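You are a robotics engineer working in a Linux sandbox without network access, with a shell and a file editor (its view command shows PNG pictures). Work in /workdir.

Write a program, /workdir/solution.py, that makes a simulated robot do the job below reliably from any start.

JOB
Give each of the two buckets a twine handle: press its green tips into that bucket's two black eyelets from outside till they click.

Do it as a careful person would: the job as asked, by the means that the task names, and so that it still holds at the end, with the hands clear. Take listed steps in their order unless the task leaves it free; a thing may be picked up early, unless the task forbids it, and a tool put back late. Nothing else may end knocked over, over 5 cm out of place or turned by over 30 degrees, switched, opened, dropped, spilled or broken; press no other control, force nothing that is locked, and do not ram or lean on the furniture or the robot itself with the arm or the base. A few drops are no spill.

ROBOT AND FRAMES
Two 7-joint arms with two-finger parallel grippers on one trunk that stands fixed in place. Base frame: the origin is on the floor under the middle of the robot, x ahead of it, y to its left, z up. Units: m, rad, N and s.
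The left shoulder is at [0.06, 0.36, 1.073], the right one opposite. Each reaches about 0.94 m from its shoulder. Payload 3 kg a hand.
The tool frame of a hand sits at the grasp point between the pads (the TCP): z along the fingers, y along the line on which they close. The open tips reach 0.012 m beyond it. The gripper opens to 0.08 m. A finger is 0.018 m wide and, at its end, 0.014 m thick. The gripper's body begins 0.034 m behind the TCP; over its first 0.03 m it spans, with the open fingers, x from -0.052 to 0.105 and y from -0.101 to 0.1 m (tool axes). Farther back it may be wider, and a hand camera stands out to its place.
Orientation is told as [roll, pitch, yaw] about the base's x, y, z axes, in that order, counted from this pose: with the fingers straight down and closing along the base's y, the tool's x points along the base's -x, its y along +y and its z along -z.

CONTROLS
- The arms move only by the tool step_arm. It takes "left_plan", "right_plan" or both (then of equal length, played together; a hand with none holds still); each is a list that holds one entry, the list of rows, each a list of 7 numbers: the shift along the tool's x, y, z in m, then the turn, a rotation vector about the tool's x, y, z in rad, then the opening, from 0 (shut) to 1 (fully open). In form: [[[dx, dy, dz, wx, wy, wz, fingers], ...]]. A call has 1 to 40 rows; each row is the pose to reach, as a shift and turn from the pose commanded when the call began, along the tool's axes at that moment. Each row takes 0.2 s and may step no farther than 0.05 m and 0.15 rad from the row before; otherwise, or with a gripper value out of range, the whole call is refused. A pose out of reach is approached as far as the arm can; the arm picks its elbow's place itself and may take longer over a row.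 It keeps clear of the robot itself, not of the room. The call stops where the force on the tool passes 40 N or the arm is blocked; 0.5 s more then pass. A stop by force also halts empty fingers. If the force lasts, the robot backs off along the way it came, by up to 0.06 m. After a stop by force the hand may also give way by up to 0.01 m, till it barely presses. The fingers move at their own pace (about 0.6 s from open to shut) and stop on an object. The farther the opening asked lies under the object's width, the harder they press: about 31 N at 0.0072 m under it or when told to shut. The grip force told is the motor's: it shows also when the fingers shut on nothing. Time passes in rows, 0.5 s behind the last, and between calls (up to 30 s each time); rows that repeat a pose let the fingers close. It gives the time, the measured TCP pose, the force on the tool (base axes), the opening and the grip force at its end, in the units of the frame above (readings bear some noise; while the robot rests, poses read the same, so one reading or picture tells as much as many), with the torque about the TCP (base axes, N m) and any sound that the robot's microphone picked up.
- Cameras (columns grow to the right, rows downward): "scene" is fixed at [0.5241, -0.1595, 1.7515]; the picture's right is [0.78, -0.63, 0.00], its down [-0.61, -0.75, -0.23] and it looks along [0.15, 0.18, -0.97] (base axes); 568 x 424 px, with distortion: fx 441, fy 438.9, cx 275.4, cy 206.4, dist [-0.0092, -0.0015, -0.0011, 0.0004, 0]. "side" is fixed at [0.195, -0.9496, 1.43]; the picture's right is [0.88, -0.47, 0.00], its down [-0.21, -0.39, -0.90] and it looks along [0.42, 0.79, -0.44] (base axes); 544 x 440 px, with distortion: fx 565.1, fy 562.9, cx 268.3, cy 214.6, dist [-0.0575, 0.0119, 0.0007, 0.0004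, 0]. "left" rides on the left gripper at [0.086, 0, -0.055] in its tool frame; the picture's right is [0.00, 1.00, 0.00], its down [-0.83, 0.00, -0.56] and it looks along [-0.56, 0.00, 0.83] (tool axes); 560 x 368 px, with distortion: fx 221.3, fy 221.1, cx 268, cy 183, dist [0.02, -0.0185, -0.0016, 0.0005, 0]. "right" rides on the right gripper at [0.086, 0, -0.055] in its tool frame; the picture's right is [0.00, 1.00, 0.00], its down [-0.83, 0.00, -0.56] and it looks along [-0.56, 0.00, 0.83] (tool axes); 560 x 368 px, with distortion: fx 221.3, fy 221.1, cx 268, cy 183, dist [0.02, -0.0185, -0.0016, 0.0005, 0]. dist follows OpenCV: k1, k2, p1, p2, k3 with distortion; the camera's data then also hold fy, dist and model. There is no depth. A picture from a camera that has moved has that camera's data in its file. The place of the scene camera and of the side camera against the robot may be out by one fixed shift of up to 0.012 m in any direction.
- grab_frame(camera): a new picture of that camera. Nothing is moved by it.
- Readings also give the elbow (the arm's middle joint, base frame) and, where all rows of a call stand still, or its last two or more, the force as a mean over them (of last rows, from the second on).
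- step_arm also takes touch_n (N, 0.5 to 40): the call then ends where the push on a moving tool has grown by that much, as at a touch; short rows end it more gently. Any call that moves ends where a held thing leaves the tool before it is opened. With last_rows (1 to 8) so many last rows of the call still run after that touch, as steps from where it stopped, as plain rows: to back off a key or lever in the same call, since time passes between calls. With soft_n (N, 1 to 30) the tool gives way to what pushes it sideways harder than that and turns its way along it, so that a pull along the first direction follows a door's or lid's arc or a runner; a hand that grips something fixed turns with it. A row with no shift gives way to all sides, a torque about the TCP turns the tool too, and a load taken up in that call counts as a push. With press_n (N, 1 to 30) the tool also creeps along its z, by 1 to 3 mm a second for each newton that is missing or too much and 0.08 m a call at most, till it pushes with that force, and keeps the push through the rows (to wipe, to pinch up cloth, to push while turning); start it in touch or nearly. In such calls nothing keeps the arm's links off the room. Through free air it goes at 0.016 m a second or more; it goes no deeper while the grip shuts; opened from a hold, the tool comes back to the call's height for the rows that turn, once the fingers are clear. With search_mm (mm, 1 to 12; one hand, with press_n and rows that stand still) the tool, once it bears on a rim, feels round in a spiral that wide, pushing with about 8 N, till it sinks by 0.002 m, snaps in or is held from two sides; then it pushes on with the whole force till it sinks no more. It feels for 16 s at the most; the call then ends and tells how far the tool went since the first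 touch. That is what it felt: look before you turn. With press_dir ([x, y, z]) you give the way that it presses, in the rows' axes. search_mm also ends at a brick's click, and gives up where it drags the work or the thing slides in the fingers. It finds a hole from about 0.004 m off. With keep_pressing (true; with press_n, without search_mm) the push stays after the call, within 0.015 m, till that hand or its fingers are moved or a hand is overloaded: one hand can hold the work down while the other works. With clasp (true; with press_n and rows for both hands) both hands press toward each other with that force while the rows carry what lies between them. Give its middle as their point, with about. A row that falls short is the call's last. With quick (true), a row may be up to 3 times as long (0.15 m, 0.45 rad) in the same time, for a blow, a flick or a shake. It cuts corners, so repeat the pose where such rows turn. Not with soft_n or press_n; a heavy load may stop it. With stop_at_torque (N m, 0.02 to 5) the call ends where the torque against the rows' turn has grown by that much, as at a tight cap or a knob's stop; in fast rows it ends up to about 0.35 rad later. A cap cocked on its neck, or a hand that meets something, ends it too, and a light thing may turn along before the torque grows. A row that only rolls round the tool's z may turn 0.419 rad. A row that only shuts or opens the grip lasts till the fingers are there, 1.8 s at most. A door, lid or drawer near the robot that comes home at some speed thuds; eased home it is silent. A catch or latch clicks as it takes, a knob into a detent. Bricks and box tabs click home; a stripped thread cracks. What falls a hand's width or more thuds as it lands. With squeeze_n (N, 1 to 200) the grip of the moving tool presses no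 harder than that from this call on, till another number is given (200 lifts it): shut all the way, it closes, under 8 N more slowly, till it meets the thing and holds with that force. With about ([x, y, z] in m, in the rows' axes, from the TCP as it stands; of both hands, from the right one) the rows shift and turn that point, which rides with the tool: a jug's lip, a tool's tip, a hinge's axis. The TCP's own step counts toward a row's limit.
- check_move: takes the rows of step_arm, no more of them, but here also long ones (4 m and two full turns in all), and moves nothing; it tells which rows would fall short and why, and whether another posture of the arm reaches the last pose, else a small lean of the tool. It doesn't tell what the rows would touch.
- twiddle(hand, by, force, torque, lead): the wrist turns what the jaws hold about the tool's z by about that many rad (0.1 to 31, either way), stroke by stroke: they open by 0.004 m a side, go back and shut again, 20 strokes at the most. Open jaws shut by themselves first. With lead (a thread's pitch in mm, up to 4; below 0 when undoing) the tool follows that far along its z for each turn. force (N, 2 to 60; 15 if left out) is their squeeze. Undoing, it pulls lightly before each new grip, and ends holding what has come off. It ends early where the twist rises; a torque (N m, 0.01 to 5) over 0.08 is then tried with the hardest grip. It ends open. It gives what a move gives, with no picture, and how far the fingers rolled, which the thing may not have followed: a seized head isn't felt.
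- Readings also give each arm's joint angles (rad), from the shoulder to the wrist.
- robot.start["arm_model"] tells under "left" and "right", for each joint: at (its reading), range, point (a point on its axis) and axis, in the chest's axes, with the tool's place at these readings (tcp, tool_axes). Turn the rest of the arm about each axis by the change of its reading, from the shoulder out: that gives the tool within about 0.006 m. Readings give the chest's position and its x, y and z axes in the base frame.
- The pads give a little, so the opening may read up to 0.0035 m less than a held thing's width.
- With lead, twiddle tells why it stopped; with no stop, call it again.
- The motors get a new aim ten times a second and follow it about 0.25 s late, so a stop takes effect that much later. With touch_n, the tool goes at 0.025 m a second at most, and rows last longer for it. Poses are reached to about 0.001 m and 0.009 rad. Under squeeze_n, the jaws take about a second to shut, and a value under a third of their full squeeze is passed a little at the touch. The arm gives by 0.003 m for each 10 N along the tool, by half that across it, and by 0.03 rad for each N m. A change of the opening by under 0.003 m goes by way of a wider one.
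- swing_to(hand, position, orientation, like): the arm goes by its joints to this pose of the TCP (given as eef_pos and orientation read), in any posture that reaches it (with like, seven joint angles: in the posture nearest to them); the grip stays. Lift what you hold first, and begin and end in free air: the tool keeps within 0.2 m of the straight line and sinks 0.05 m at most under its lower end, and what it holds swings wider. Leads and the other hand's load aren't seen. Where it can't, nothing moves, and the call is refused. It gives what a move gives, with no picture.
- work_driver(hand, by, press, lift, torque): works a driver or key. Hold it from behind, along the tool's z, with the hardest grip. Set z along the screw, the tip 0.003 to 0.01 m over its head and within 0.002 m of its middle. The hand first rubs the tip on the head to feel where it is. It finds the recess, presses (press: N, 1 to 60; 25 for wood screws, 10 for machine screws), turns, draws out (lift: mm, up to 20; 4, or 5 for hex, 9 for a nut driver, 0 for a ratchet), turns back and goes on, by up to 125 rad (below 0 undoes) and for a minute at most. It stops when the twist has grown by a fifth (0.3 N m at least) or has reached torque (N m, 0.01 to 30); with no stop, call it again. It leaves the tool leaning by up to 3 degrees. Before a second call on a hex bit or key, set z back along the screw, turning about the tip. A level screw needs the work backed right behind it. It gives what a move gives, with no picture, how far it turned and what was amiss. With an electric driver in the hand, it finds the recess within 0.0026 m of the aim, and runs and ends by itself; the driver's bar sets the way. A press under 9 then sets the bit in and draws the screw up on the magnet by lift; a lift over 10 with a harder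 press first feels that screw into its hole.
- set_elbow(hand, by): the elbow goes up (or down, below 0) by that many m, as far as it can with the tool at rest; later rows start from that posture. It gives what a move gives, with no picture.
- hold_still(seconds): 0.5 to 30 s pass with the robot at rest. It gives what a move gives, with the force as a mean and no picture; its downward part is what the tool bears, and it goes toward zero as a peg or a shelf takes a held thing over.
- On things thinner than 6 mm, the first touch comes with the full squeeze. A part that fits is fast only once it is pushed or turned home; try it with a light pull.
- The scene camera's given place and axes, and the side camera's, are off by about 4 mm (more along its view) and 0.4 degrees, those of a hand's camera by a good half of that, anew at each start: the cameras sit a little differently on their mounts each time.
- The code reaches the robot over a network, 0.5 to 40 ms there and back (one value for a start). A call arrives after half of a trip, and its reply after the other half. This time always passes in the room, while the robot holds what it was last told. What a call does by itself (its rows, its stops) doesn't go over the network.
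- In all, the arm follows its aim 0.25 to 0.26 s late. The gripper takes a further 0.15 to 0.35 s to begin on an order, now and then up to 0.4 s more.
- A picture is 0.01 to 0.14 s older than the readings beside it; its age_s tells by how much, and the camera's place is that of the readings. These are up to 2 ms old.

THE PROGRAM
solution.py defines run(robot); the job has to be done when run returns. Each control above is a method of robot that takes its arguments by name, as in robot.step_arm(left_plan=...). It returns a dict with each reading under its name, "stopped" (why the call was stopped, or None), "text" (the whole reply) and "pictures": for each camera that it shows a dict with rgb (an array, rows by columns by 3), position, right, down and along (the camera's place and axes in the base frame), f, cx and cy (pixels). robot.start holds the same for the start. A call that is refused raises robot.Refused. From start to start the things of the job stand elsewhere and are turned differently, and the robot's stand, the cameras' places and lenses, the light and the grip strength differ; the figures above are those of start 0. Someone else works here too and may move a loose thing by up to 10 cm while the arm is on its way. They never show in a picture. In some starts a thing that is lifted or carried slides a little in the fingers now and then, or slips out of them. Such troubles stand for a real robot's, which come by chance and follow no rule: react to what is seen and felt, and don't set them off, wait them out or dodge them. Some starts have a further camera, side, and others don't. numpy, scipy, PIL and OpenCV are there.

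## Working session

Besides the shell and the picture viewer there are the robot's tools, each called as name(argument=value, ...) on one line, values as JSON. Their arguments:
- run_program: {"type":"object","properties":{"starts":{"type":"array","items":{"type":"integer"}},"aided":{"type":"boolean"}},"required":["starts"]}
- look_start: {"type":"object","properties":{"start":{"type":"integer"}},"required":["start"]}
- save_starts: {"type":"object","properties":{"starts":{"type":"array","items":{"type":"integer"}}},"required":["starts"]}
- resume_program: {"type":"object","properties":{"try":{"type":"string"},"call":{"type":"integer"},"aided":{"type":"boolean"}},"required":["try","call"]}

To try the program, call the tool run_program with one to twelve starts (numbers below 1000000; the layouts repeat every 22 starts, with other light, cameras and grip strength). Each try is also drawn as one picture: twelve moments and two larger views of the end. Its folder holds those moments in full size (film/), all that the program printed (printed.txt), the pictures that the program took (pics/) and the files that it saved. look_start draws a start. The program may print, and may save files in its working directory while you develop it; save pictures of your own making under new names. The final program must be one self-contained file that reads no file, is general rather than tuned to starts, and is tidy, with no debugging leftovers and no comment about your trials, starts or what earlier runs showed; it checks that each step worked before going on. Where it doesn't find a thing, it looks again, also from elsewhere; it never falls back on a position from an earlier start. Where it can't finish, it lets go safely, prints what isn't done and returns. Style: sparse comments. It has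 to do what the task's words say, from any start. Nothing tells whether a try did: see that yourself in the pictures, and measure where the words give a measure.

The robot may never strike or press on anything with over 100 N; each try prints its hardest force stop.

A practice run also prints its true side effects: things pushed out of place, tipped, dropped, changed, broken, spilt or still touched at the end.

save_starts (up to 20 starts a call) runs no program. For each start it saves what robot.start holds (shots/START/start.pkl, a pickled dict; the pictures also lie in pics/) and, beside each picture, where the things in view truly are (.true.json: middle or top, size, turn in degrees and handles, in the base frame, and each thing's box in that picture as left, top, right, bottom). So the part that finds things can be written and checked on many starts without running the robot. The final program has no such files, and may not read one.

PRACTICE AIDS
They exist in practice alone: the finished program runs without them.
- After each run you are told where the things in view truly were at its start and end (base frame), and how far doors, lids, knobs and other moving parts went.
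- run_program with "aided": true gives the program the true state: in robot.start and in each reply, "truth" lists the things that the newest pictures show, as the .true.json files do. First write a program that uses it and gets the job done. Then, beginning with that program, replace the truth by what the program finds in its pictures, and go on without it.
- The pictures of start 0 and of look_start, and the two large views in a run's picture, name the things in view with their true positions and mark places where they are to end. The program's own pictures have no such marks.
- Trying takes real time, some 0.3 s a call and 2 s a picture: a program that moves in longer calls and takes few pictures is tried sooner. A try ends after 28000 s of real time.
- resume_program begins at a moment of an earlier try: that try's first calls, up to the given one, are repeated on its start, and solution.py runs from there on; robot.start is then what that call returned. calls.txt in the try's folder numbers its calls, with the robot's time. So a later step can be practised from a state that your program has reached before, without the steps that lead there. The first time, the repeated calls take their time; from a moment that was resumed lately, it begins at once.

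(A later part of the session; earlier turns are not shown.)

```bash
cd /workdir && ls -la . dev && cat dev/p1_vision.py
```

```text
.:
total 44
drwxr-xr-x  8 agent agent 4096 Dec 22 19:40 .
drwxr-xr-x 22 root  root  4096 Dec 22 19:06 ..
drwxr-xr-x  2 agent agent 4096 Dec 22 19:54 dev
drwxr-xr-x  2 agent agent 4096 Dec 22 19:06 pics
drwxr-xr-x  6 agent agent 4096 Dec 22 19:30 runs
drwxr-xr-x 24 agent agent 4096 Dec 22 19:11 shots
-rw-r--r--  1 agent agent 5314 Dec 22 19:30 solution.py
drwxr-xr-x  3 agent agent 4096 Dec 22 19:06 start0
drwxr-xr-x  2 agent agent 4096 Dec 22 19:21 v

dev:
total 96
drwxr-xr-x 2 agent agent  4096 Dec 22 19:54 .
drwxr-xr-x 8 agent agent  4096 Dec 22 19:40 ..
-rw-r--r-- 1 agent agent  4338 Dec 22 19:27 base.py
-rw-r--r-- 1 agent agent  1050 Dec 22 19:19 e1.py
-rw-r--r-- 1 agent agent  1344 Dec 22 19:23 e2.py
-rw-r--r-- 1 agent agent  1300 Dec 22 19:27 e3.py
-rw-r--r-- 1 agent agent   976 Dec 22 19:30 e4.py
-rw-r--r-- 1 agent agent   798 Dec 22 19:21 mont.py
-rw-r--r-- 1 agent agent 20615 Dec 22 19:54 p1_vision.py
-rw-r--r-- 1 agent agent 15425 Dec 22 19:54 p2_plan.py
-rw-r--r-- 1 agent agent  1126 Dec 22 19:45 t1.py
-rw-r--r-- 1 agent agent  1543 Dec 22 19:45 t2.py
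-rw-r--r-- 1 agent agent  1860 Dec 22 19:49 t3.py
-rw-r--r-- 1 agent agent  1027 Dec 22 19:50 t4.py
-rw-r--r-- 1 agent agent  1633 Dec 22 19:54 t5.py
"""Fit a twine handle to each of two paper buckets.

One hand holds a bucket by the rim and turns it on the table, so that an eyelet faces
the other hand, which presses a tip into it until it clicks.
"""
import itertools
from collections import namedtuple
from dataclasses import dataclass, field

import cv2
import numpy as np
from scipy import ndimage
from scipy.optimize import linear_sum_assignment, minimize
from scipy.spatial.transform import Rotation

HANDS = ("left", "right")
OTHER = {"left": "right", "right": "left"}
UP = np.array([0.0, 0.0, 1.0])
DEG = np.pi / 180
TOOL_DOWN = np.diag([-1.0, 1.0, -1.0])

CAMERA_PLACE = np.array([0.0857, 0.0, -0.0545])
CAMERA_AXES = np.array([[0.0, 1.0, 0.0], [-0.8268, 0.0, -0.5625], [-0.5625, 0.0, 0.8268]])

TABLE_Z = 0.74
RIM_Z, RIM_R, BEAD_R, FOOT_R = TABLE_Z + 0.1424, 0.0857, 0.0016, 0.067
EYELET_Z, EYELET_R = TABLE_Z + 0.130, 0.0845
BLOCK_LENGTH, BLOCK_WIDTH, PIN_LENGTH, PIN_R = 0.022, 0.012, 0.009, 0.0016
TIP_Z = TABLE_Z + BLOCK_WIDTH / 2


def heading(angle):
    angle = np.asarray(angle, float)
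    return np.stack([np.cos(angle), np.sin(angle), np.zeros_like(angle)], -1)


def azimuth(vector):
    return np.arctan2(vector[..., 1], vector[..., 0])


def wrap(angle, period=2 * np.pi):
    return (angle + period / 2) % period - period / 2


def length(vector):
    return np.linalg.norm(vector, axis=-1)


def unit(vector):
    return vector / np.maximum(length(vector), 1e-9)[..., None]


def at_height(point, z):
    point = np.asarray(point, float)
    return np.stack([point[..., 0], point[..., 1], np.full_like(point[..., 0], z)], -1)


def eyelet_point(place, eyelet, radius):
    """A point on the axis of eyelet 0 or 1 of a bucket at place (x, y, azimuth of eyelet 0)."""
    return at_height(place, EYELET_Z) + radius * heading(place[..., 2] + eyelet * np.pi)


def refine(cost, start, steps):
    """Downhill search from start; steps give the scale of each variable."""
    start, steps = np.asarray(start, float), np.asarray(steps, float)
    simplex = np.vstack([np.zeros(len(start)), np.eye(len(start))])
    found = minimize(lambda v: cost(start + v * steps), simplex[0], method="Nelder-Mead",
                     options={"initial_simplex": simplex, "xatol": 0.03, "fatol": np.inf})
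    return start + found.x * steps, found.fun


@dataclass(eq=False)
class Bucket:
    centre: np.ndarray
    angle: float
    home: tuple = None
    filled: list = field(default_factory=list)

    @property
    def place(self):
        return np.array([self.centre[0], self.centre[1], self.angle])

    def seated_tips(self):
        return [eyelet_point(self.place, eyelet, EYELET_R + BLOCK_LENGTH / 2) for eyelet in self.filled]


@dataclass(eq=False)
class Tip:
    """A tip lying on the table: the middle of its block and the azimuth of its pin."""
    centre: np.ndarray
    angle: float = None


# ---------------------------------------------------------------- vision

class View:
    """A picture with its camera; a hand's camera is corrected by shift (tool axes)."""

    def __init__(self, picture, opening=None, shift=np.zeros(3)):
        self.rgb = np.asarray(picture["rgb"], np.float32)
        self.axes = np.array([picture[k] for k in ("right", "down", "along")], float)
        self.origin = np.array(picture["position"], float)
        self.focal = np.array([picture["f"], picture.get("fy", picture["f"])])
        self.middle = np.array([picture["cx"], picture["cy"]])
        self.dist = np.array(picture.get("dist", np.zeros(5)), float)
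        self.opening = opening
        self.clear = np.ones(self.rgb.shape[:2], np.float32)
        if opening is not None:
            self.tool = self.axes.T @ CAMERA_AXES
            self.tcp = self.origin - self.tool @ CAMERA_PLACE
            self.origin = self.origin + self.tool @ shift
            self.mask_hand()
        self.smooth = cv2.GaussianBlur(self.rgb, (0, 0), 0.7)
        red, green, blue = np.moveaxis(self.smooth, 2, 0)
        self.red = np.ascontiguousarray(red)
        self.green = (green - np.maximum(red, blue)) / (green + 12)

    def mask_hand(self):
        half = self.opening / 2
        boxes = [((-0.009, 0.009), (half - 0.001, half + 0.014), (-0.006, 0.0105)),
                 ((-0.010, 0.010), (half + 0.006, half + 0.024), (-0.04, -0.012))]
        for side in (-1, 1):
            pad, shank = [np.array(list(itertools.product(*box))) * [1, side, 1] for box in boxes]
            for part in (pad, np.vstack([shank, pad[np.abs(pad[:, 1]) > half]])):
                outline = cv2.convexHull(self.project(self.from_tool(part)).round().astype(np.int32))
                cv2.fillConvexPoly(self.clear, outline, 0)
        self.clear[int(self.middle[1] + 0.72 * self.focal[1]):] = 0

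    def from_tool(self, points):
        return self.tcp + points @ self.tool.T

    def project(self, points):
        local = (points - self.origin) @ self.axes.T
        x, y = (local[..., i] / np.maximum(local[..., 2], 1e-3) for i in (0, 1))
        k1, k2, p1, p2, k3 = self.dist
        r2 = np.minimum(x * x + y * y, 2.6)
        gain = 1 + r2 * (k1 + r2 * (k2 + r2 * k3))
        bent = np.stack([x * gain + 2 * p1 * x * y + p2 * (r2 + 2 * x * x),
                         y * gain + 2 * p2 * x * y + p1 * (r2 + 2 * y * y)], -1)
        return np.where((r2 < 2.6)[..., None], bent * self.focal + self.middle, -1e3)

    def ray(self, pixel):
        matrix = np.array([[self.focal[0], 0, self.middle[0]], [0, self.focal[1], self.middle[1]], [0, 0, 1]])
        flat = cv2.undistortPoints(np.array([[pixel]], float), matrix, self.dist).ravel()
        return unit(np.append(flat, 1) @ self.axes)

    def on_plane(self, pixel, z):
        ray = self.ray(pixel)
        return self.origin + ray * (z - self.origin[2]) / min(ray[2], -1e-3)

    def sample(self, image, points):
        pixels = self.project(points).astype(np.float32)
        rows = pixels if pixels.ndim == 3 else pixels.reshape(1, -1, 2)
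        values = cv2.remap(image, rows, None, cv2.INTER_LINEAR)
        return values.reshape(pixels.shape[:-1] + image.shape[2:])

    def sees(self, points, buckets=()):
        seen = self.sample(self.clear, points) > 0.99
        for bucket, z in itertools.product(buckets, np.linspace(TABLE_Z + 0.007, RIM_Z, 10)):
            share = (z - points[..., 2]) / (self.origin[2] - points[..., 2] + 1e-9)
            crossing = points + share[..., None] * (self.origin - points)
            inside = length((crossing - bucket.centre)[..., :2]) < wall_radius(z) + 0.002
            seen &= ~(inside & (share > 0) & (share < 1))
        return seen


def wall_radius(z):
    return FOOT_R + (RIM_R - FOOT_R) * np.clip((z - TABLE_Z) / (RIM_Z - TABLE_Z), 0, 1)


def camera_shift(views):
    """How far a hand's camera sits off its stated place, from the outline of the dark pads."""
    edges = [((9, -0.5, 9.4), (9, 8, 9.4), (0, 0, 1)), ((9, 9.1, 8.5), (9, 9.1, -4), (0, 1, 0)),
             ((6, 8.1, -5.4), (-8, 8.4, -5), (0, 1, 0)), ((-9, 7.5, -5), (-9, 1, -5), (-1, 0, -1)),
             ((-9, 0.35, -4), (-9, 0.35, 1), (0, -1, 0))]
    probes = []
    for view in views:
        pairs = [(np.linspace(a, b, 8) + np.multiply.outer([-0.5, 0.5], unit(np.array(out)))[:, None])
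                 for a, b, out in edges]
        pairs = np.concatenate(pairs, 1) / 1000 + [0, view.opening / 2, 0]
        points = view.from_tool(np.concatenate([pairs, pairs * [1, -1, 1]], 1))
        probes.append((view, np.log(view.smooth.mean(2) + 15), points))

    def cost(shift):
        total = 0
        for view, image, points in probes:
            inner, outer = view.sample(image, points - view.tool @ shift)
            total -= np.tanh(1.5 * (outer - inner)).mean()
        return total / len(probes)

    span = np.arange(-0.006, 0.0061, 0.0008)
    starts = [np.array([a, b, 0]) @ CAMERA_AXES for a in span for b in span]
    shift, value = min((refine(cost, start, [0.001] * 3) for start in sorted(starts, key=cost)[:3]),
                       key=lambda found: found[1])
    return shift, -value


def table_grid(z, cell):
    x, y = np.meshgrid(np.arange(0.36, 1.06, cell), np.arange(-0.66, 0.66, cell), indexing="ij")
    return np.stack([x, y, np.full_like(x, z)], -1)


def rim_match(view, centre):
    """Edge strength along the rim's bead, and which of its points are in view."""
    around = np.linspace(0, 2 * np.pi, 120, endpoint=False)
    points = at_height(centre, RIM_Z) + RIM_R * heading(around)
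    across = unit(np.cross(heading(around + np.pi / 2), points - view.origin))
    step = length(points - view.origin)[:, None] / view.focal[0] * 0.8
    probes = np.stack([points + across * (side * BEAD_R + way * step) for side in (-1, 1) for way in (-1, 1)])
    colours = np.sqrt(view.sample(view.smooth, probes) + 5)
    edges = np.tanh(length(colours[1::2] - colours[::2]) / 2.5)
    outer_is_second = np.sum(across * heading(around), 1) > 0
    outer, inner = np.where(outer_is_second, edges[::-1], edges)
    resolved = np.clip(BEAD_R / step[:, 0] - 1.2, 0, 1)
    return (outer + resolved * inner) / (1 + resolved), view.sees(points)


def looks_like_bucket(views, centre):
    """A pale mouth above an orange wall."""
    around = np.linspace(0, 2 * np.pi, 36, endpoint=False)
    pale, orange = [], []
    for view in views:
        mouth = at_height(centre, RIM_Z) + 0.072 * heading(around)
        wall = at_height(centre, RIM_Z - 0.03) + wall_radius(RIM_Z - 0.03) * heading(around)
        facing = np.sum(unit(view.origin - wall) * (heading(around) - 0.13 * UP), 1) > 0.25
        red, green, blue = view.sample(view.smooth, mouth)[view.sees(mouth)].T
        pale.extend((green > 0.72 * red) & (blue < 1.12 * red) & (red > 45))
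        red, green, blue = view.sample(view.smooth, wall)[view.sees(wall) & facing].T
        orange.extend(green < 0.78 * red)
    return len(pale) > 12 and np.mean(pale) > 0.7 and (len(orange) < 4 or np.mean(orange) > 0.45)


def find_rims(views, cell=0.0025):
    """Centres of the buckets' rims, best first."""
    grid = table_grid(RIM_Z, cell)
    offset = np.arange(-38, 39) * cell
    spot = offset[:, None] + 1j * offset[None]
    ring = np.exp(-0.5 * ((np.abs(spot) - RIM_R) / 0.003) ** 2)
    kernel = ring / ring.sum() * np.exp(2j * np.angle(spot))
    votes = np.zeros(grid.shape[:2])
    for view in views:
        flat = np.sqrt(view.sample(view.smooth, grid) + 5)
        slope = cv2.Sobel(flat, cv2.CV_32F, 0, 1) + 1j * cv2.Sobel(flat, cv2.CV_32F, 1, 0)
        doubled = (slope ** 2).sum(2) / ((np.abs(slope) ** 2).sum(2) + 12)
        doubled *= ndimage.binary_erosion(view.sees(grid), iterations=2)
        votes += sum(cv2.filter2D(np.ascontiguousarray(part(doubled)), -1, np.ascontiguousarray(part(kernel)),
                                  borderType=cv2.BORDER_CONSTANT) for part in (np.real, np.imag))
    peaks = (votes == ndimage.maximum_filter(votes, 13)) & (votes > 0.15)
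    found = []
    for rough in grid[peaks][np.argsort(-votes[peaks])][:8]:
        centre = fit_rim(views, rough)
        if (centre is not None and looks_like_bucket(views, centre)
                and all(length(centre - other) > 1.9 * RIM_R for other in found)):
            found.append(centre)
    return found


def fit_rim(views, rough, least_points=40):
    """Centre of the bucket that stands within a few millimetres of rough, or None."""
    def cost(xy):
        return -sum((strength * seen).sum() for strength, seen in (rim_match(v, xy) for v in views))

    starts = [rough[:2] + step for step in itertools.product(np.linspace(-0.004, 0.004, 5), repeat=2)]
    centre = at_height(refine(cost, min(starts, key=cost), [0.001, 0.001])[0], TABLE_Z)
    strengths = np.concatenate([s[seen] for s, seen in (rim_match(v, centre) for v in views)])
    return centre if len(strengths) >= least_points and strengths.mean() > 0.33 else None


def eyelet_angle(views, centre):
    """Azimuth of the line through the two eyelets (within half a turn), or None."""
    around = np.arange(720) * 0.5 * DEG
    middle, outward = at_height(centre, EYELET_Z), heading(around)
    score = np.zeros(720)
    for view in views:
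        sleeve, flange = middle + (EYELET_R - 0.0055) * outward, middle + EYELET_R * outward
        over_rim = sleeve + (view.origin - sleeve) * (RIM_Z - EYELET_Z) / max(view.origin[2] - EYELET_Z, 1e-3)
        parts = [(sleeve, length((over_rim - centre)[:, :2]) < RIM_R - 0.004),
                 (flange, np.sum(unit(view.origin - flange) * outward, 1) > 0.3)]
        for points, open_to_view in parts:
            red, seen = view.sample(view.red, points), view.sees(points)
            beside = np.minimum(np.roll(red, 17), np.roll(red, -17))
            seen &= np.roll(seen, 17) & np.roll(seen, -17) & open_to_view
            score += seen * np.clip((beside - red) / (beside + 20) - 0.1, 0, 1)
    score = ndimage.uniform_filter1d(score[:360] + score[360:], 7, mode="wrap")
    peak = score.argmax()
    if score[peak] < 0.25:
        return None
    near = np.arange(peak - 14, peak + 15)
    return wrap(np.average(near, weights=np.maximum(score[near % 360] - score[peak] / 3, 0)) * 0.5 * DEG, np.pi)


def find_hole(view, centre, angle):
    """The eyelet's hole as seen from outside: dark, in a pale ring, on a dark flange."""
    around = np.linspace(0, 2 * np.pi, 20, endpoint=False)
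    circle = np.outer(np.cos(around), heading(angle + np.pi / 2)) + np.outer(np.sin(around), UP)
    rings = np.multiply.outer([0.0009, 0.0027, 0.0042, 0.0058, 0.0082], circle)
    image = np.log(view.red + 12)

    def place(offset):
        return at_height(centre, EYELET_Z + offset[1]) + EYELET_R * heading(angle + offset[0] / EYELET_R)

    def cost(offset):
        points = place(offset) + rings
        hole, sink, flange, edge, wall = view.sample(image, points)
        seen = view.sees(points[-1]) & (view.sample(view.green, points[-1]) < 0.1)
        rounded = np.tanh(3 * (sink - hole)).mean() + np.tanh(3 * (sink - flange)).mean()
        return -(rounded + (np.tanh(1.5 * (wall - edge)) * seen).sum() / max(seen.sum(), 8)) / 3

    starts = itertools.product(np.arange(-0.007, 0.0071, 0.001), np.arange(-0.005, 0.0051, 0.001))
    offset, value = refine(cost, min(starts, key=cost), [0.0005, 0.0005])
    return place(offset) if value < -0.3 else None


def tip_outline(view, centre, axes):
    """Projected points of the block and of the pin; axes are the pin's direction and two sides."""
    half = np.array([BLOCK_LENGTH, BLOCK_WIDTH, BLOCK_WIDTH]) / 2
    signs = np.array(list(itertools.product((-1, 1), repeat=3)))
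    block = np.vstack([signs * (half - 0.0006 * (1 - keep)) for keep in np.eye(3)])
    ball = unit(np.vstack([signs, np.eye(3), -np.eye(3)])) * PIN_R
    pin = np.vstack([ball + [half[0] + reach, 0, 0] for reach in (0, PIN_LENGTH - PIN_R)])
    return [view.project(centre + part @ axes) for part in (block, pin)]


def tip_misfit(view, near):
    """A function that tells how badly a tip at (centre, axes) matches the green patch at near."""
    reach = int(view.focal[0] * 0.034 / ((near - view.origin) @ view.axes[2])) + 3
    column, row = view.project(near).round().astype(int)
    left, top = max(column - reach, 0), max(row - reach, 0)
    window = np.s_[top:max(row + reach, 1), left:max(column + reach, 1)]
    rgb, clear = view.smooth[window], view.clear[window]
    labels, count = ndimage.label(view.green[window] > 0.22)
    if not count:
        return None
    rows, columns = np.nonzero(labels)
    nearest = np.argmin(np.hypot(rows + top - row, columns + left - column))
    core = labels == labels[rows[nearest], columns[nearest]]
    chroma = rgb[..., 1] - (rgb[..., 0] + rgb[..., 2]) / 2
    level = np.maximum(ndimage.maximum_filter(chroma, 5), 0.6 * np.median(chroma[core]))
    patch = np.clip(chroma / level * 1.15 - 0.08, 0, 1) * ndimage.binary_dilation(core, iterations=6)
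    clear = clear * ~ndimage.binary_dilation((labels > 0) & ~ndimage.binary_dilation(core, iterations=6), iterations=2)

    def misfit(centre, axes):
        canvas = np.zeros((4 * patch.shape[0], 4 * patch.shape[1]), np.uint8)
        for part in tip_outline(view, centre, axes):
            corners = ((part - [left, top] + 0.5) * 4 - 0.5) * 16
            cv2.fillConvexPoly(canvas, cv2.convexHull(corners.round().astype(np.int32)), 255, cv2.LINE_8, 4)
        drawn = cv2.resize(canvas, patch.shape[::-1], interpolation=cv2.INTER_AREA) / 255
        return np.sum(clear * (cv2.GaussianBlur(drawn, (0, 0), 0.9) - patch) ** 2) / np.sum(patch)

    return misfit


def tip_axes(angle, pitch=0.0):
    along = np.cos(pitch) * heading(angle) + np.sin(pitch) * UP
    return np.array([along, heading(angle + np.pi / 2), np.cross(along, heading(angle + np.pi / 2))])


def fit_tip(view, near):
    """The tip that lies flat at about near, or None; its angle is None if the pin's end is in doubt."""
    misfit = tip_misfit(view, near)
    if misfit is None:
        return None

    def cost(pose):
        return misfit(at_height(pose, TIP_Z), tip_axes(pose[2]))

    steps = [0.002, 0.002, 0.25]
    line = min(np.arange(0, np.pi, np.pi / 8), key=lambda angle: cost([*near[:2], angle]))
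    fits = [refine(cost, [*near[:2], angle], steps) for angle in (line, line + np.pi)]
    (pose, value), (_, rival) = sorted(fits, key=lambda fit: fit[1])
    if value > 0.2:
        return None
    return Tip(at_height(pose, TIP_Z), wrap(pose[2]) if rival > 1.12 * value else None)


def green_spots(view, buckets, table):
    """Places on the table where the picture shows a green patch of a tip's size."""
    labels, count = ndimage.label((view.green > 0.22) & (view.clear > 0))
    spots = []
    for index, window in enumerate(ndimage.find_objects(labels), 1):
        rows, columns = np.nonzero(labels[window] == index)
        if len(rows) < 8 or view.green[window][rows, columns].max() < 0.3:
            continue
        spot = view.on_plane((columns.mean() + window[1].start, rows.mean() + window[0].start), TIP_Z)
        sight = spot - view.origin
        area = len(rows) * (sight @ view.axes[2]) ** 3 / length(sight) / view.focal.prod()
        seated = any(length(np.cross(point - view.origin, unit(sight))) < 0.018
                     for bucket in buckets for point in bucket.seated_tips())
        if (1.1e-4 < area < 7e-4 and not seated and table.inside(spot) > -0.01 and table.card_gap(spot) > 0
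                and view.sees(spot[None], buckets)[0]):
            spots.append(spot)
    return spots


class Table:
    """Map of the table top: how far a point is from its edges and from the cards at its back."""
    CELL = 0.005

    def __init__(self, views, buckets):
        grid = table_grid(TABLE_Z, self.CELL)
        self.corner = grid[0, 0, :2]
        from_bucket = np.min([length(grid - bucket.centre) for bucket in buckets], 0)
        seen, bright, warm = np.zeros((3, *grid.shape[:2]))
        for view in views:
            visible = view.sees(grid, buckets)
            rgb = view.sample(cv2.medianBlur(view.rgb, 5), grid) + 1
            beside = visible & (from_bucket > 0.1) & (from_bucket < 0.16)
            if beside.sum() < 50:
                continue
            level, tint = rgb.max(2), np.log(rgb[..., 0] / rgb[..., 2])
            lit = level > 0.55 * np.median(level[beside])
            seen += visible
            bright += visible & lit
            warm += visible & lit & (tint > np.median(tint[beside]) + 0.10) & (rgb[..., 1] > 0.8 * rgb[..., 0])
        top = ndimage.binary_opening((2 * bright > seen) | (from_bucket < FOOT_R), iterations=2)
        labels, _ = ndimage.label(top)
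        top = np.isin(labels, labels[from_bucket < 0.02])
        outline = cv2.convexHull(np.argwhere(top)[:, ::-1].astype(np.int32))
        top = cv2.fillConvexPoly(np.zeros(top.shape, np.uint8), outline, 1) > 0
        behind = grid[..., 0] > min(bucket.centre[0] for bucket in buckets) + RIM_R
        card = ndimage.binary_opening(top & behind & (2 * warm > seen), iterations=1)
        card = np.maximum.accumulate(card, 0)
        card[-1] = True
        distance = ndimage.distance_transform_edt
        self.edge_map = (distance(top) - distance(~top)) * self.CELL
        self.card_map = distance(~card) * self.CELL

    def lookup(self, image, points):
        index = np.rint((points[..., :2] - self.corner) / self.CELL).astype(int)
        index = np.clip(index, 0, np.array(image.shape) - 1)
        return image[index[..., 0], index[..., 1]]

    def inside(self, points):
        return self.lookup(self.edge_map, points)

    def card_gap(self, points):
        return self.lookup(self.card_map, points)
```

```bash
cd /workdir && cat dev/p2_plan.py
```

```text
# ---------------------------------------------------------------- planning
# A pose is (x, y, z, yaw, tilt about x, tilt about y); at yaw 0 the hand's camera looks along +x.

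SIDE = {"left": 1, "right": -1}
SHOULDER = {hand: np.array([0.06, 0.36 * SIDE[hand], 1.073]) for hand in HANDS}
ROLL_MIDDLE, ROLL_SPAN = -0.785, 2.72
MAX_REACH = 0.698
HOVER_Z = RIM_Z + 0.06
RIM_GRIP_Z, RIM_GRIP_R, WALL_SLOPE, RIM_OPENING = RIM_Z - 0.0114, 0.083, 7 * DEG, 0.024
TIP_GRIP_Z, TIP_GRIP_BACK, TIP_LEAN = TABLE_Z + 0.0145, 0.004, 8 * DEG
TIP_AXIS_BELOW = TIP_GRIP_Z - TIP_Z
SEATED_R, STANDOFF_R = EYELET_R + BLOCK_LENGTH / 2 + TIP_GRIP_BACK, 0.14
# Outline of a hand from above when it is down at a tip: (behind, ahead, half width).
HAND_OUTLINE = np.array([[-0.044, 0.026, 0.102], [0.0, 0.044, 0.03], [-0.118, 0.0, 0.026]])

Grip = namedtuple("Grip", "hand bearing side")
Stroke = namedtuple("Stroke", "grip start end")
Plan = namedtuple("Plan", "cost tip eyelet grip place before after")


def make_pose(point, yaw, lean_toward=0.0, lean=0.0):
    tilt = lean * heading(np.add(lean_toward, np.pi / 2))
    parts = (*np.moveaxis(np.asarray(point, float), -1, 0), yaw, tilt[..., 0], tilt[..., 1])
    return np.stack(np.broadcast_arrays(*parts), -1)


def rotation_of(pose):
    tilt = Rotation.from_rotvec([pose[4], pose[5], 0])
    return (tilt * Rotation.from_rotvec(pose[3] * UP)).as_matrix() @ TOOL_DOWN


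def pose_of(point, rotation):
    back = -rotation[:, 2]
    tilt = unit(np.cross(UP, back)) * np.arccos(np.clip(back[2], -1, 1))
    ahead = Rotation.from_rotvec(-tilt).apply(-rotation[:, 0])
    return np.array([*point, azimuth(ahead), tilt[0], tilt[1]])


def moved(pose, shift):
    return pose + np.concatenate([shift, np.zeros(3)])


def raised(pose, z):
    return moved(pose, (z - pose[2]) * UP)


def rim_pose(place, bearing, side):
    angle = place[..., 2] + bearing
    return make_pose(at_height(place, RIM_GRIP_Z) + RIM_GRIP_R * heading(angle), angle + side * np.pi / 2,
                     angle, WALL_SLOPE)


def tip_pose(tip, slant):
    yaw = tip.angle + slant
    return make_pose(at_height(tip.centre, TIP_GRIP_Z) - TIP_GRIP_BACK * heading(tip.angle), yaw, yaw + np.pi, TIP_LEAN)


def eyelet_pose(place, eyelet, radius):
    outward = place[..., 2] + eyelet * np.pi
    return make_pose(eyelet_point(place, eyelet, radius) + TIP_AXIS_BELOW * UP, outward + np.pi, outward, TIP_LEAN)


def wrist_of(hand, pose):
    """The tool's backward axis, the wrist's point on that axis, and the wrist's joint."""
    back = unit(np.stack([pose[..., 5], -pose[..., 4], np.ones_like(pose[..., 4])], -1))
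    top = pose[..., :3] + 0.207 * back
    to_shoulder = SHOULDER[hand] - top
    return back, top, top + 0.088 * unit(to_shoulder - back * np.sum(to_shoulder * back, -1)[..., None])


def wrist_roll(hand, pose):
    """The last joint's angle, from the middle of its range."""
    arm = azimuth(wrist_of(hand, pose)[1] - SHOULDER[hand])
    return wrap(pose[..., 3] - arm - SIDE[hand] * ROLL_MIDDLE)


def unwound(hand, pose):
    """The same pose, with its yaw counted as the last joint has to turn."""
    arm = azimuth(wrist_of(hand, pose)[1] - SHOULDER[hand])
    return np.array([*pose[:3], arm + SIDE[hand] * ROLL_MIDDLE + wrist_roll(hand, pose), *pose[4:]])


def strain(hand, pose):
    """0 for a comfortable pose, rising to 1 at the arm's limits, and infinite beyond them."""
    reach = length(wrist_of(hand, pose)[2] - SHOULDER[hand])
    worst = np.maximum((reach - MAX_REACH) / 0.05, (np.abs(wrist_roll(hand, pose)) - ROLL_SPAN) / 0.3)
    return np.where(worst > 0, np.inf, np.maximum(worst + 1, 0))


def arm_balls(hand, pose):
    """Balls that cover a hand, its camera, wrist and forearm."""
    back, top, wrist = wrist_of(hand, pose)
    behind, across = -rotation_of(pose)[:, :2].T * [[-1], [1]]
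    line = wrist - SHOULDER[hand]
    span = min(length(line), 0.715)
    along = (0.327 ** 2 - 0.393 ** 2 + span ** 2) / (2 * span)
    elbow = SHOULDER[hand] + along * unit(line) + (np.sqrt(0.327 ** 2 - along ** 2) + 0.02) * UP
    body = pose[:3] + 0.065 * back
    parts = [(body - 0.07 * across, body + 0.07 * across, 6, 0.036), (body - 0.02 * behind, body + 0.085 * behind, 4, 0.03),
             (body + 0.05 * back, top + 0.04 * back, 5, 0.05), (top, wrist, 3, 0.06), (wrist, elbow, 8, 0.06)]
    return (np.vstack([np.linspace(a, b, count) for a, b, count, _ in parts]),
            np.concatenate([np.full(count, radius) for *_, count, radius in parts]))


def arm_gap(hand, pose, other_pose):
    (points, radii), (others, other_radii) = arm_balls(hand, pose), arm_balls(OTHER[hand], other_pose)
    return np.min(length(points[:, None] - others) - radii[:, None] - other_radii)


def outline_gap(pose, points, outline=HAND_OUTLINE):
    """Level distance of points from the boxes of a hand's outline."""
    offset = at_height(points, 0) - at_height(pose, 0)
    ahead, aside = (offset @ heading(pose[3]))[..., None], (offset @ heading(pose[3] + np.pi / 2))[..., None]
    beyond = np.maximum(np.maximum(outline[:, 0] - ahead, ahead - outline[:, 1]), 0)
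    return np.hypot(beyond, np.maximum(np.abs(aside) - outline[:, 2], 0)).min(-1)


def tip_opening(slant):
    return 0.028 + 0.016 * abs(np.sin(slant))


def twine_needed(place, eyelet, point):
    """Length of twine from a seated tip, round the bucket, to a point on the table."""
    start, end = EYELET_R + BLOCK_LENGTH, max(length(point[:2] - place[:2]), 0.081)
    wall = 0.08
    round_wall = abs(eyelet) - np.arccos(wall / start) - np.arccos(wall / end)
    level = np.sqrt(start ** 2 - wall ** 2) + np.sqrt(end ** 2 - wall ** 2) + wall * round_wall
    return np.hypot(level, EYELET_Z - TIP_Z)


class Planner:
    """Chooses where one bucket is slid and turned to, and where the hands take hold."""

    def __init__(self, table, bucket, neighbours, loose_tips):
        self.table, self.bucket, self.neighbours, self.loose_tips = table, bucket, neighbours, loose_tips

    def neighbour_gap(self, points):
        gaps = [np.full(points.shape[:-1], 1.0)]
        for other in self.neighbours:
            gaps.append(length(points[..., :2] - other.centre[:2]) - RIM_R - BEAD_R)
            gaps += [length(points[..., :2] - point[:2]) - 0.016 for point in other.seated_tips()]
        return np.min(gaps, 0)

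    def bucket_room(self, places):
        """Spare room round the bucket at these places; below 0 it doesn't fit."""
        room = [self.neighbour_gap(places) - RIM_R - 0.008, self.table.inside(places) - FOOT_R + 0.005,
                self.table.card_gap(places) - FOOT_R - 0.01]
        room += [length(places[..., :2] - tip.centre[:2]) - FOOT_R - 0.022 for tip in self.loose_tips]
        room += [self.neighbour_gap(eyelet_point(places, eyelet, EYELET_R + BLOCK_LENGTH)) - 0.006
                 for eyelet in self.bucket.filled]
        return np.min(room, 0)

    def grip_strain(self, grip, places):
        pose = rim_pose(places, grip.bearing, grip.side)
        outer_finger = at_height(places, 0) + (RIM_GRIP_R + 0.021) * heading(places[..., 2] + grip.bearing)
        fits = (self.neighbour_gap(outer_finger) > 0.015) & (self.table.card_gap(outer_finger) > 0.035)
        return np.where(fits, strain(grip.hand, pose), np.inf)

    def route(self, start, goal, last_grip=None, hands=HANDS):
        """Strokes that slide and turn the bucket from start to goal, or None."""
        count = int(max(length(goal[:2] - start[:2]) / 0.01, abs(goal[2] - start[2]) / (5 * DEG)) + 0.7)
        path = np.linspace(start, goal, count + 1) if count else goal[None]
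        room = self.bucket_room(path)
        if room.min() < min(room[0] - 0.002, 0):
            return None
        any_grip = [Grip(hand, way * bearing * DEG, side) for hand in hands for bearing in range(20, 161, 20)
                    for way in (-1, 1) for side in (-1, 1)]
        strokes, end = [], count
        while end > 0 or (last_grip and not strokes):
            options = []
            for grip in [last_grip] if last_grip and not strokes else any_grip:
                strains = self.grip_strain(grip, path[:end + 1])
                begin = max(np.nonzero(np.isinf(strains))[0], default=-1) + 1
                if begin < end or (begin == end and grip is last_grip):
                    options.append((begin, strains[begin:].max() + 0.1 * abs(np.cos(grip.bearing)), grip))
            if not options or len(strokes) > 3:
                return None
            begin, _, grip = min(options)
            strokes.insert(0, Stroke(grip, path[begin], path[end]))
            end = begin
        return strokes

    def hand_fits(self, hand, pose, opening, besides=None):
        """Whether the hand can go down to the table at pose; this bucket is left out."""
        corners = [pose[:3] + ahead * heading(pose[3]) + way * half * heading(pose[3] + np.pi / 2)
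                   for *ends, half in HAND_OUTLINE for ahead in ends for way in (-1, 1)]
        fingers = np.array([[-0.009, 0.009, opening / 2 + 0.014]])
        return (np.isfinite(strain(hand, pose)) and self.table.card_gap(np.array(corners)).min() > 0
                and all(self.clear_of(pose, other, other.place) for other in self.neighbours)
                and all(outline_gap(pose, tip.centre, fingers) > 0.009 for tip in self.loose_tips if tip is not besides))

    @staticmethod
    def clear_of(pose, bucket, places, margin=0.006):
        clear = outline_gap(pose, places) > RIM_R + BEAD_R + margin
        for eyelet in bucket.filled:
            clear &= outline_gap(pose, eyelet_point(places, eyelet, SEATED_R)) > 0.012 + margin
        return clear

    def slants(self, hand, tip):
        """Angles between hand and tip at which it can be taken; the closing fingers straighten it."""
        return [slant for slant in np.array([0, 10, -10, 20, -20, 30, -30]) * DEG
                if self.hand_fits(hand, tip_pose(tip, slant), tip_opening(slant), tip)]

    def grasp(self, hand, tip, holder_pose):
        """The least slant at which the tip can be taken as the bucket stands now, or None."""
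        for slant in self.slants(hand, tip):
            pose = tip_pose(tip, slant)
            if self.clear_of(pose, self.bucket, self.bucket.place, 0.002) and self.passes(hand, pose, holder_pose, 0.015):
                return slant
        return None

    @staticmethod
    def passes(hand, pose, holder_pose, margin):
        heights = (pose[2], RIM_Z - 0.03, HOVER_Z)
        return holder_pose is None or all(arm_gap(hand, raised(pose, z), holder_pose) > margin for z in heights)

    def work_places(self, hand, tips):
        """(cost, eyelet, grip, place) for pressing a tip in with this hand, the other holding behind the eyelet."""
        bucket, now = self.bucket, self.bucket.place
        centres = self.nearby_centres()
        options = []
        for eyelet, facing in itertools.product({0, 1} - set(bucket.filled), np.arange(20, 181, 10) * DEG * SIDE[hand]):
            rotation = wrap(facing - now[2] - eyelet * np.pi)
            places = at_height(centres, now[2] + rotation)
            cost = length(centres - now[:2]) / 0.04 + abs(rotation) / (60 * DEG)
            cost += 1.5 * strain(hand, eyelet_pose(places, eyelet, STANDOFF_R))
            fingers, camera = (eyelet_point(places, eyelet, STANDOFF_R + reach) for reach in (0, 0.1))
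            over_table = self.table.inside(fingers)
            cost += np.clip(0.06 - over_table, 0, None) / 0.02
            fits = ((self.bucket_room(places) >= min(self.bucket_room(now), 0)) & (over_table > 0.02)
                    & (self.neighbour_gap(fingers) > 0.035) & (self.table.card_gap(camera) > 0))
            for seated, tip in itertools.product(bucket.filled, tips):
                wound = wrap(azimuth(tip.centre - bucket.centre) - now[2] - seated * np.pi) - rotation
                cost += max(twine_needed(now, wound, tip.centre) - 0.31, 0) / 0.03
            for offset, side in itertools.product((-30, -18, 18, 30), (-1, 1)):
                grip = Grip(OTHER[hand], (eyelet + 1) * np.pi + offset * DEG, side)
                total = cost + 1.5 * self.grip_strain(grip, places) + abs(offset) / 20
                options += [(total[i], eyelet, grip, places[i]) for i in np.nonzero(fits & np.isfinite(total))[0]]
        return sorted(options, key=lambda option: option[0])

    def nearby_centres(self, reach=0.13):
        span = np.arange(-8, 9) * 0.016
        offsets = np.array(list(itertools.product(span, span)))
        return self.bucket.centre[:2] + offsets[length(offsets) <= reach]

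    def plan(self, hand, tips):
        """The cheapest way to get one of these tips into an eyelet, or None."""
        centres, now = self.nearby_centres(), self.bucket.place
        pickups = []
        for tip in tips:
            for slant in self.slants(hand, tip):
                pose = tip_pose(tip, slant)
                clear = outline_gap(pose, centres) > RIM_R + BEAD_R + 0.008
                pickups += [(abs(slant) / (15 * DEG) + strain(hand, pose), tip, pose, centre) for centre in centres[clear]]
        if not pickups:
            return None
        pick_costs = np.array([pickup[0] for pickup in pickups])
        pick_centres = np.array([pickup[3] for pickup in pickups])
        from_now = length(pick_centres - now[:2])

        def detours(place):
            back = length(pick_centres - place[:2])
            return pick_costs + (from_now + back - length(place[:2] - now[:2])) / 0.04 + 0.5 * (back > 0.001)

        options = [(cost + detours(place).min(), cost, *rest, place) for cost, *rest, place in self.work_places(hand, tips)[:3000]]
        best = None
        for least, cost, eyelet, grip, place in sorted(options, key=lambda option: option[0])[:400]:
            if best and least > best.cost - 0.7:
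                break
            holder = rim_pose(place, grip.bearing, grip.side)
            if arm_gap(hand, eyelet_pose(place, eyelet, SEATED_R), holder) < 0.03:
                continue
            extra = detours(place)
            aside = at_height(pick_centres, place[2])
            extra[self.bucket_room(aside) < min(self.bucket_room(now), 0)] = np.inf
            for index in np.argsort(extra)[:12]:
                _, tip, pose, _ = pickups[index]
                if np.isinf(extra[index]) or (best and cost + extra[index] > best.cost):
                    break
                strokes = self.strokes_via(hand, pose, aside[index], place, grip)
                if strokes:
                    total = cost + extra[index] + 0.7 * (len(strokes[0]) + 3 * (strokes[0][-1:] == [] or strokes[0][-1].grip != grip) - 1)
                    if not best or total < best.cost:
                        best = Plan(total, tip, eyelet, grip, place, *strokes)
                    break
        return best

    def strokes_via(self, hand, pose, aside, place, grip):
        """Strokes before and after a tip is taken at pose, the bucket standing aside meanwhile."""
        if not self.clear_of(pose, self.bucket, aside, 0.008):
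            return None
        after = self.route(aside, place, grip, [grip.hand])
        if after is None:
            return None
        keeps_hold = len(after) == 1 and self.passes(hand, pose, rim_pose(aside, grip.bearing, grip.side), 0.03)
        before = self.route(self.bucket.place, aside, grip if keeps_hold else None)
        return None if before is None else (before, after)
```

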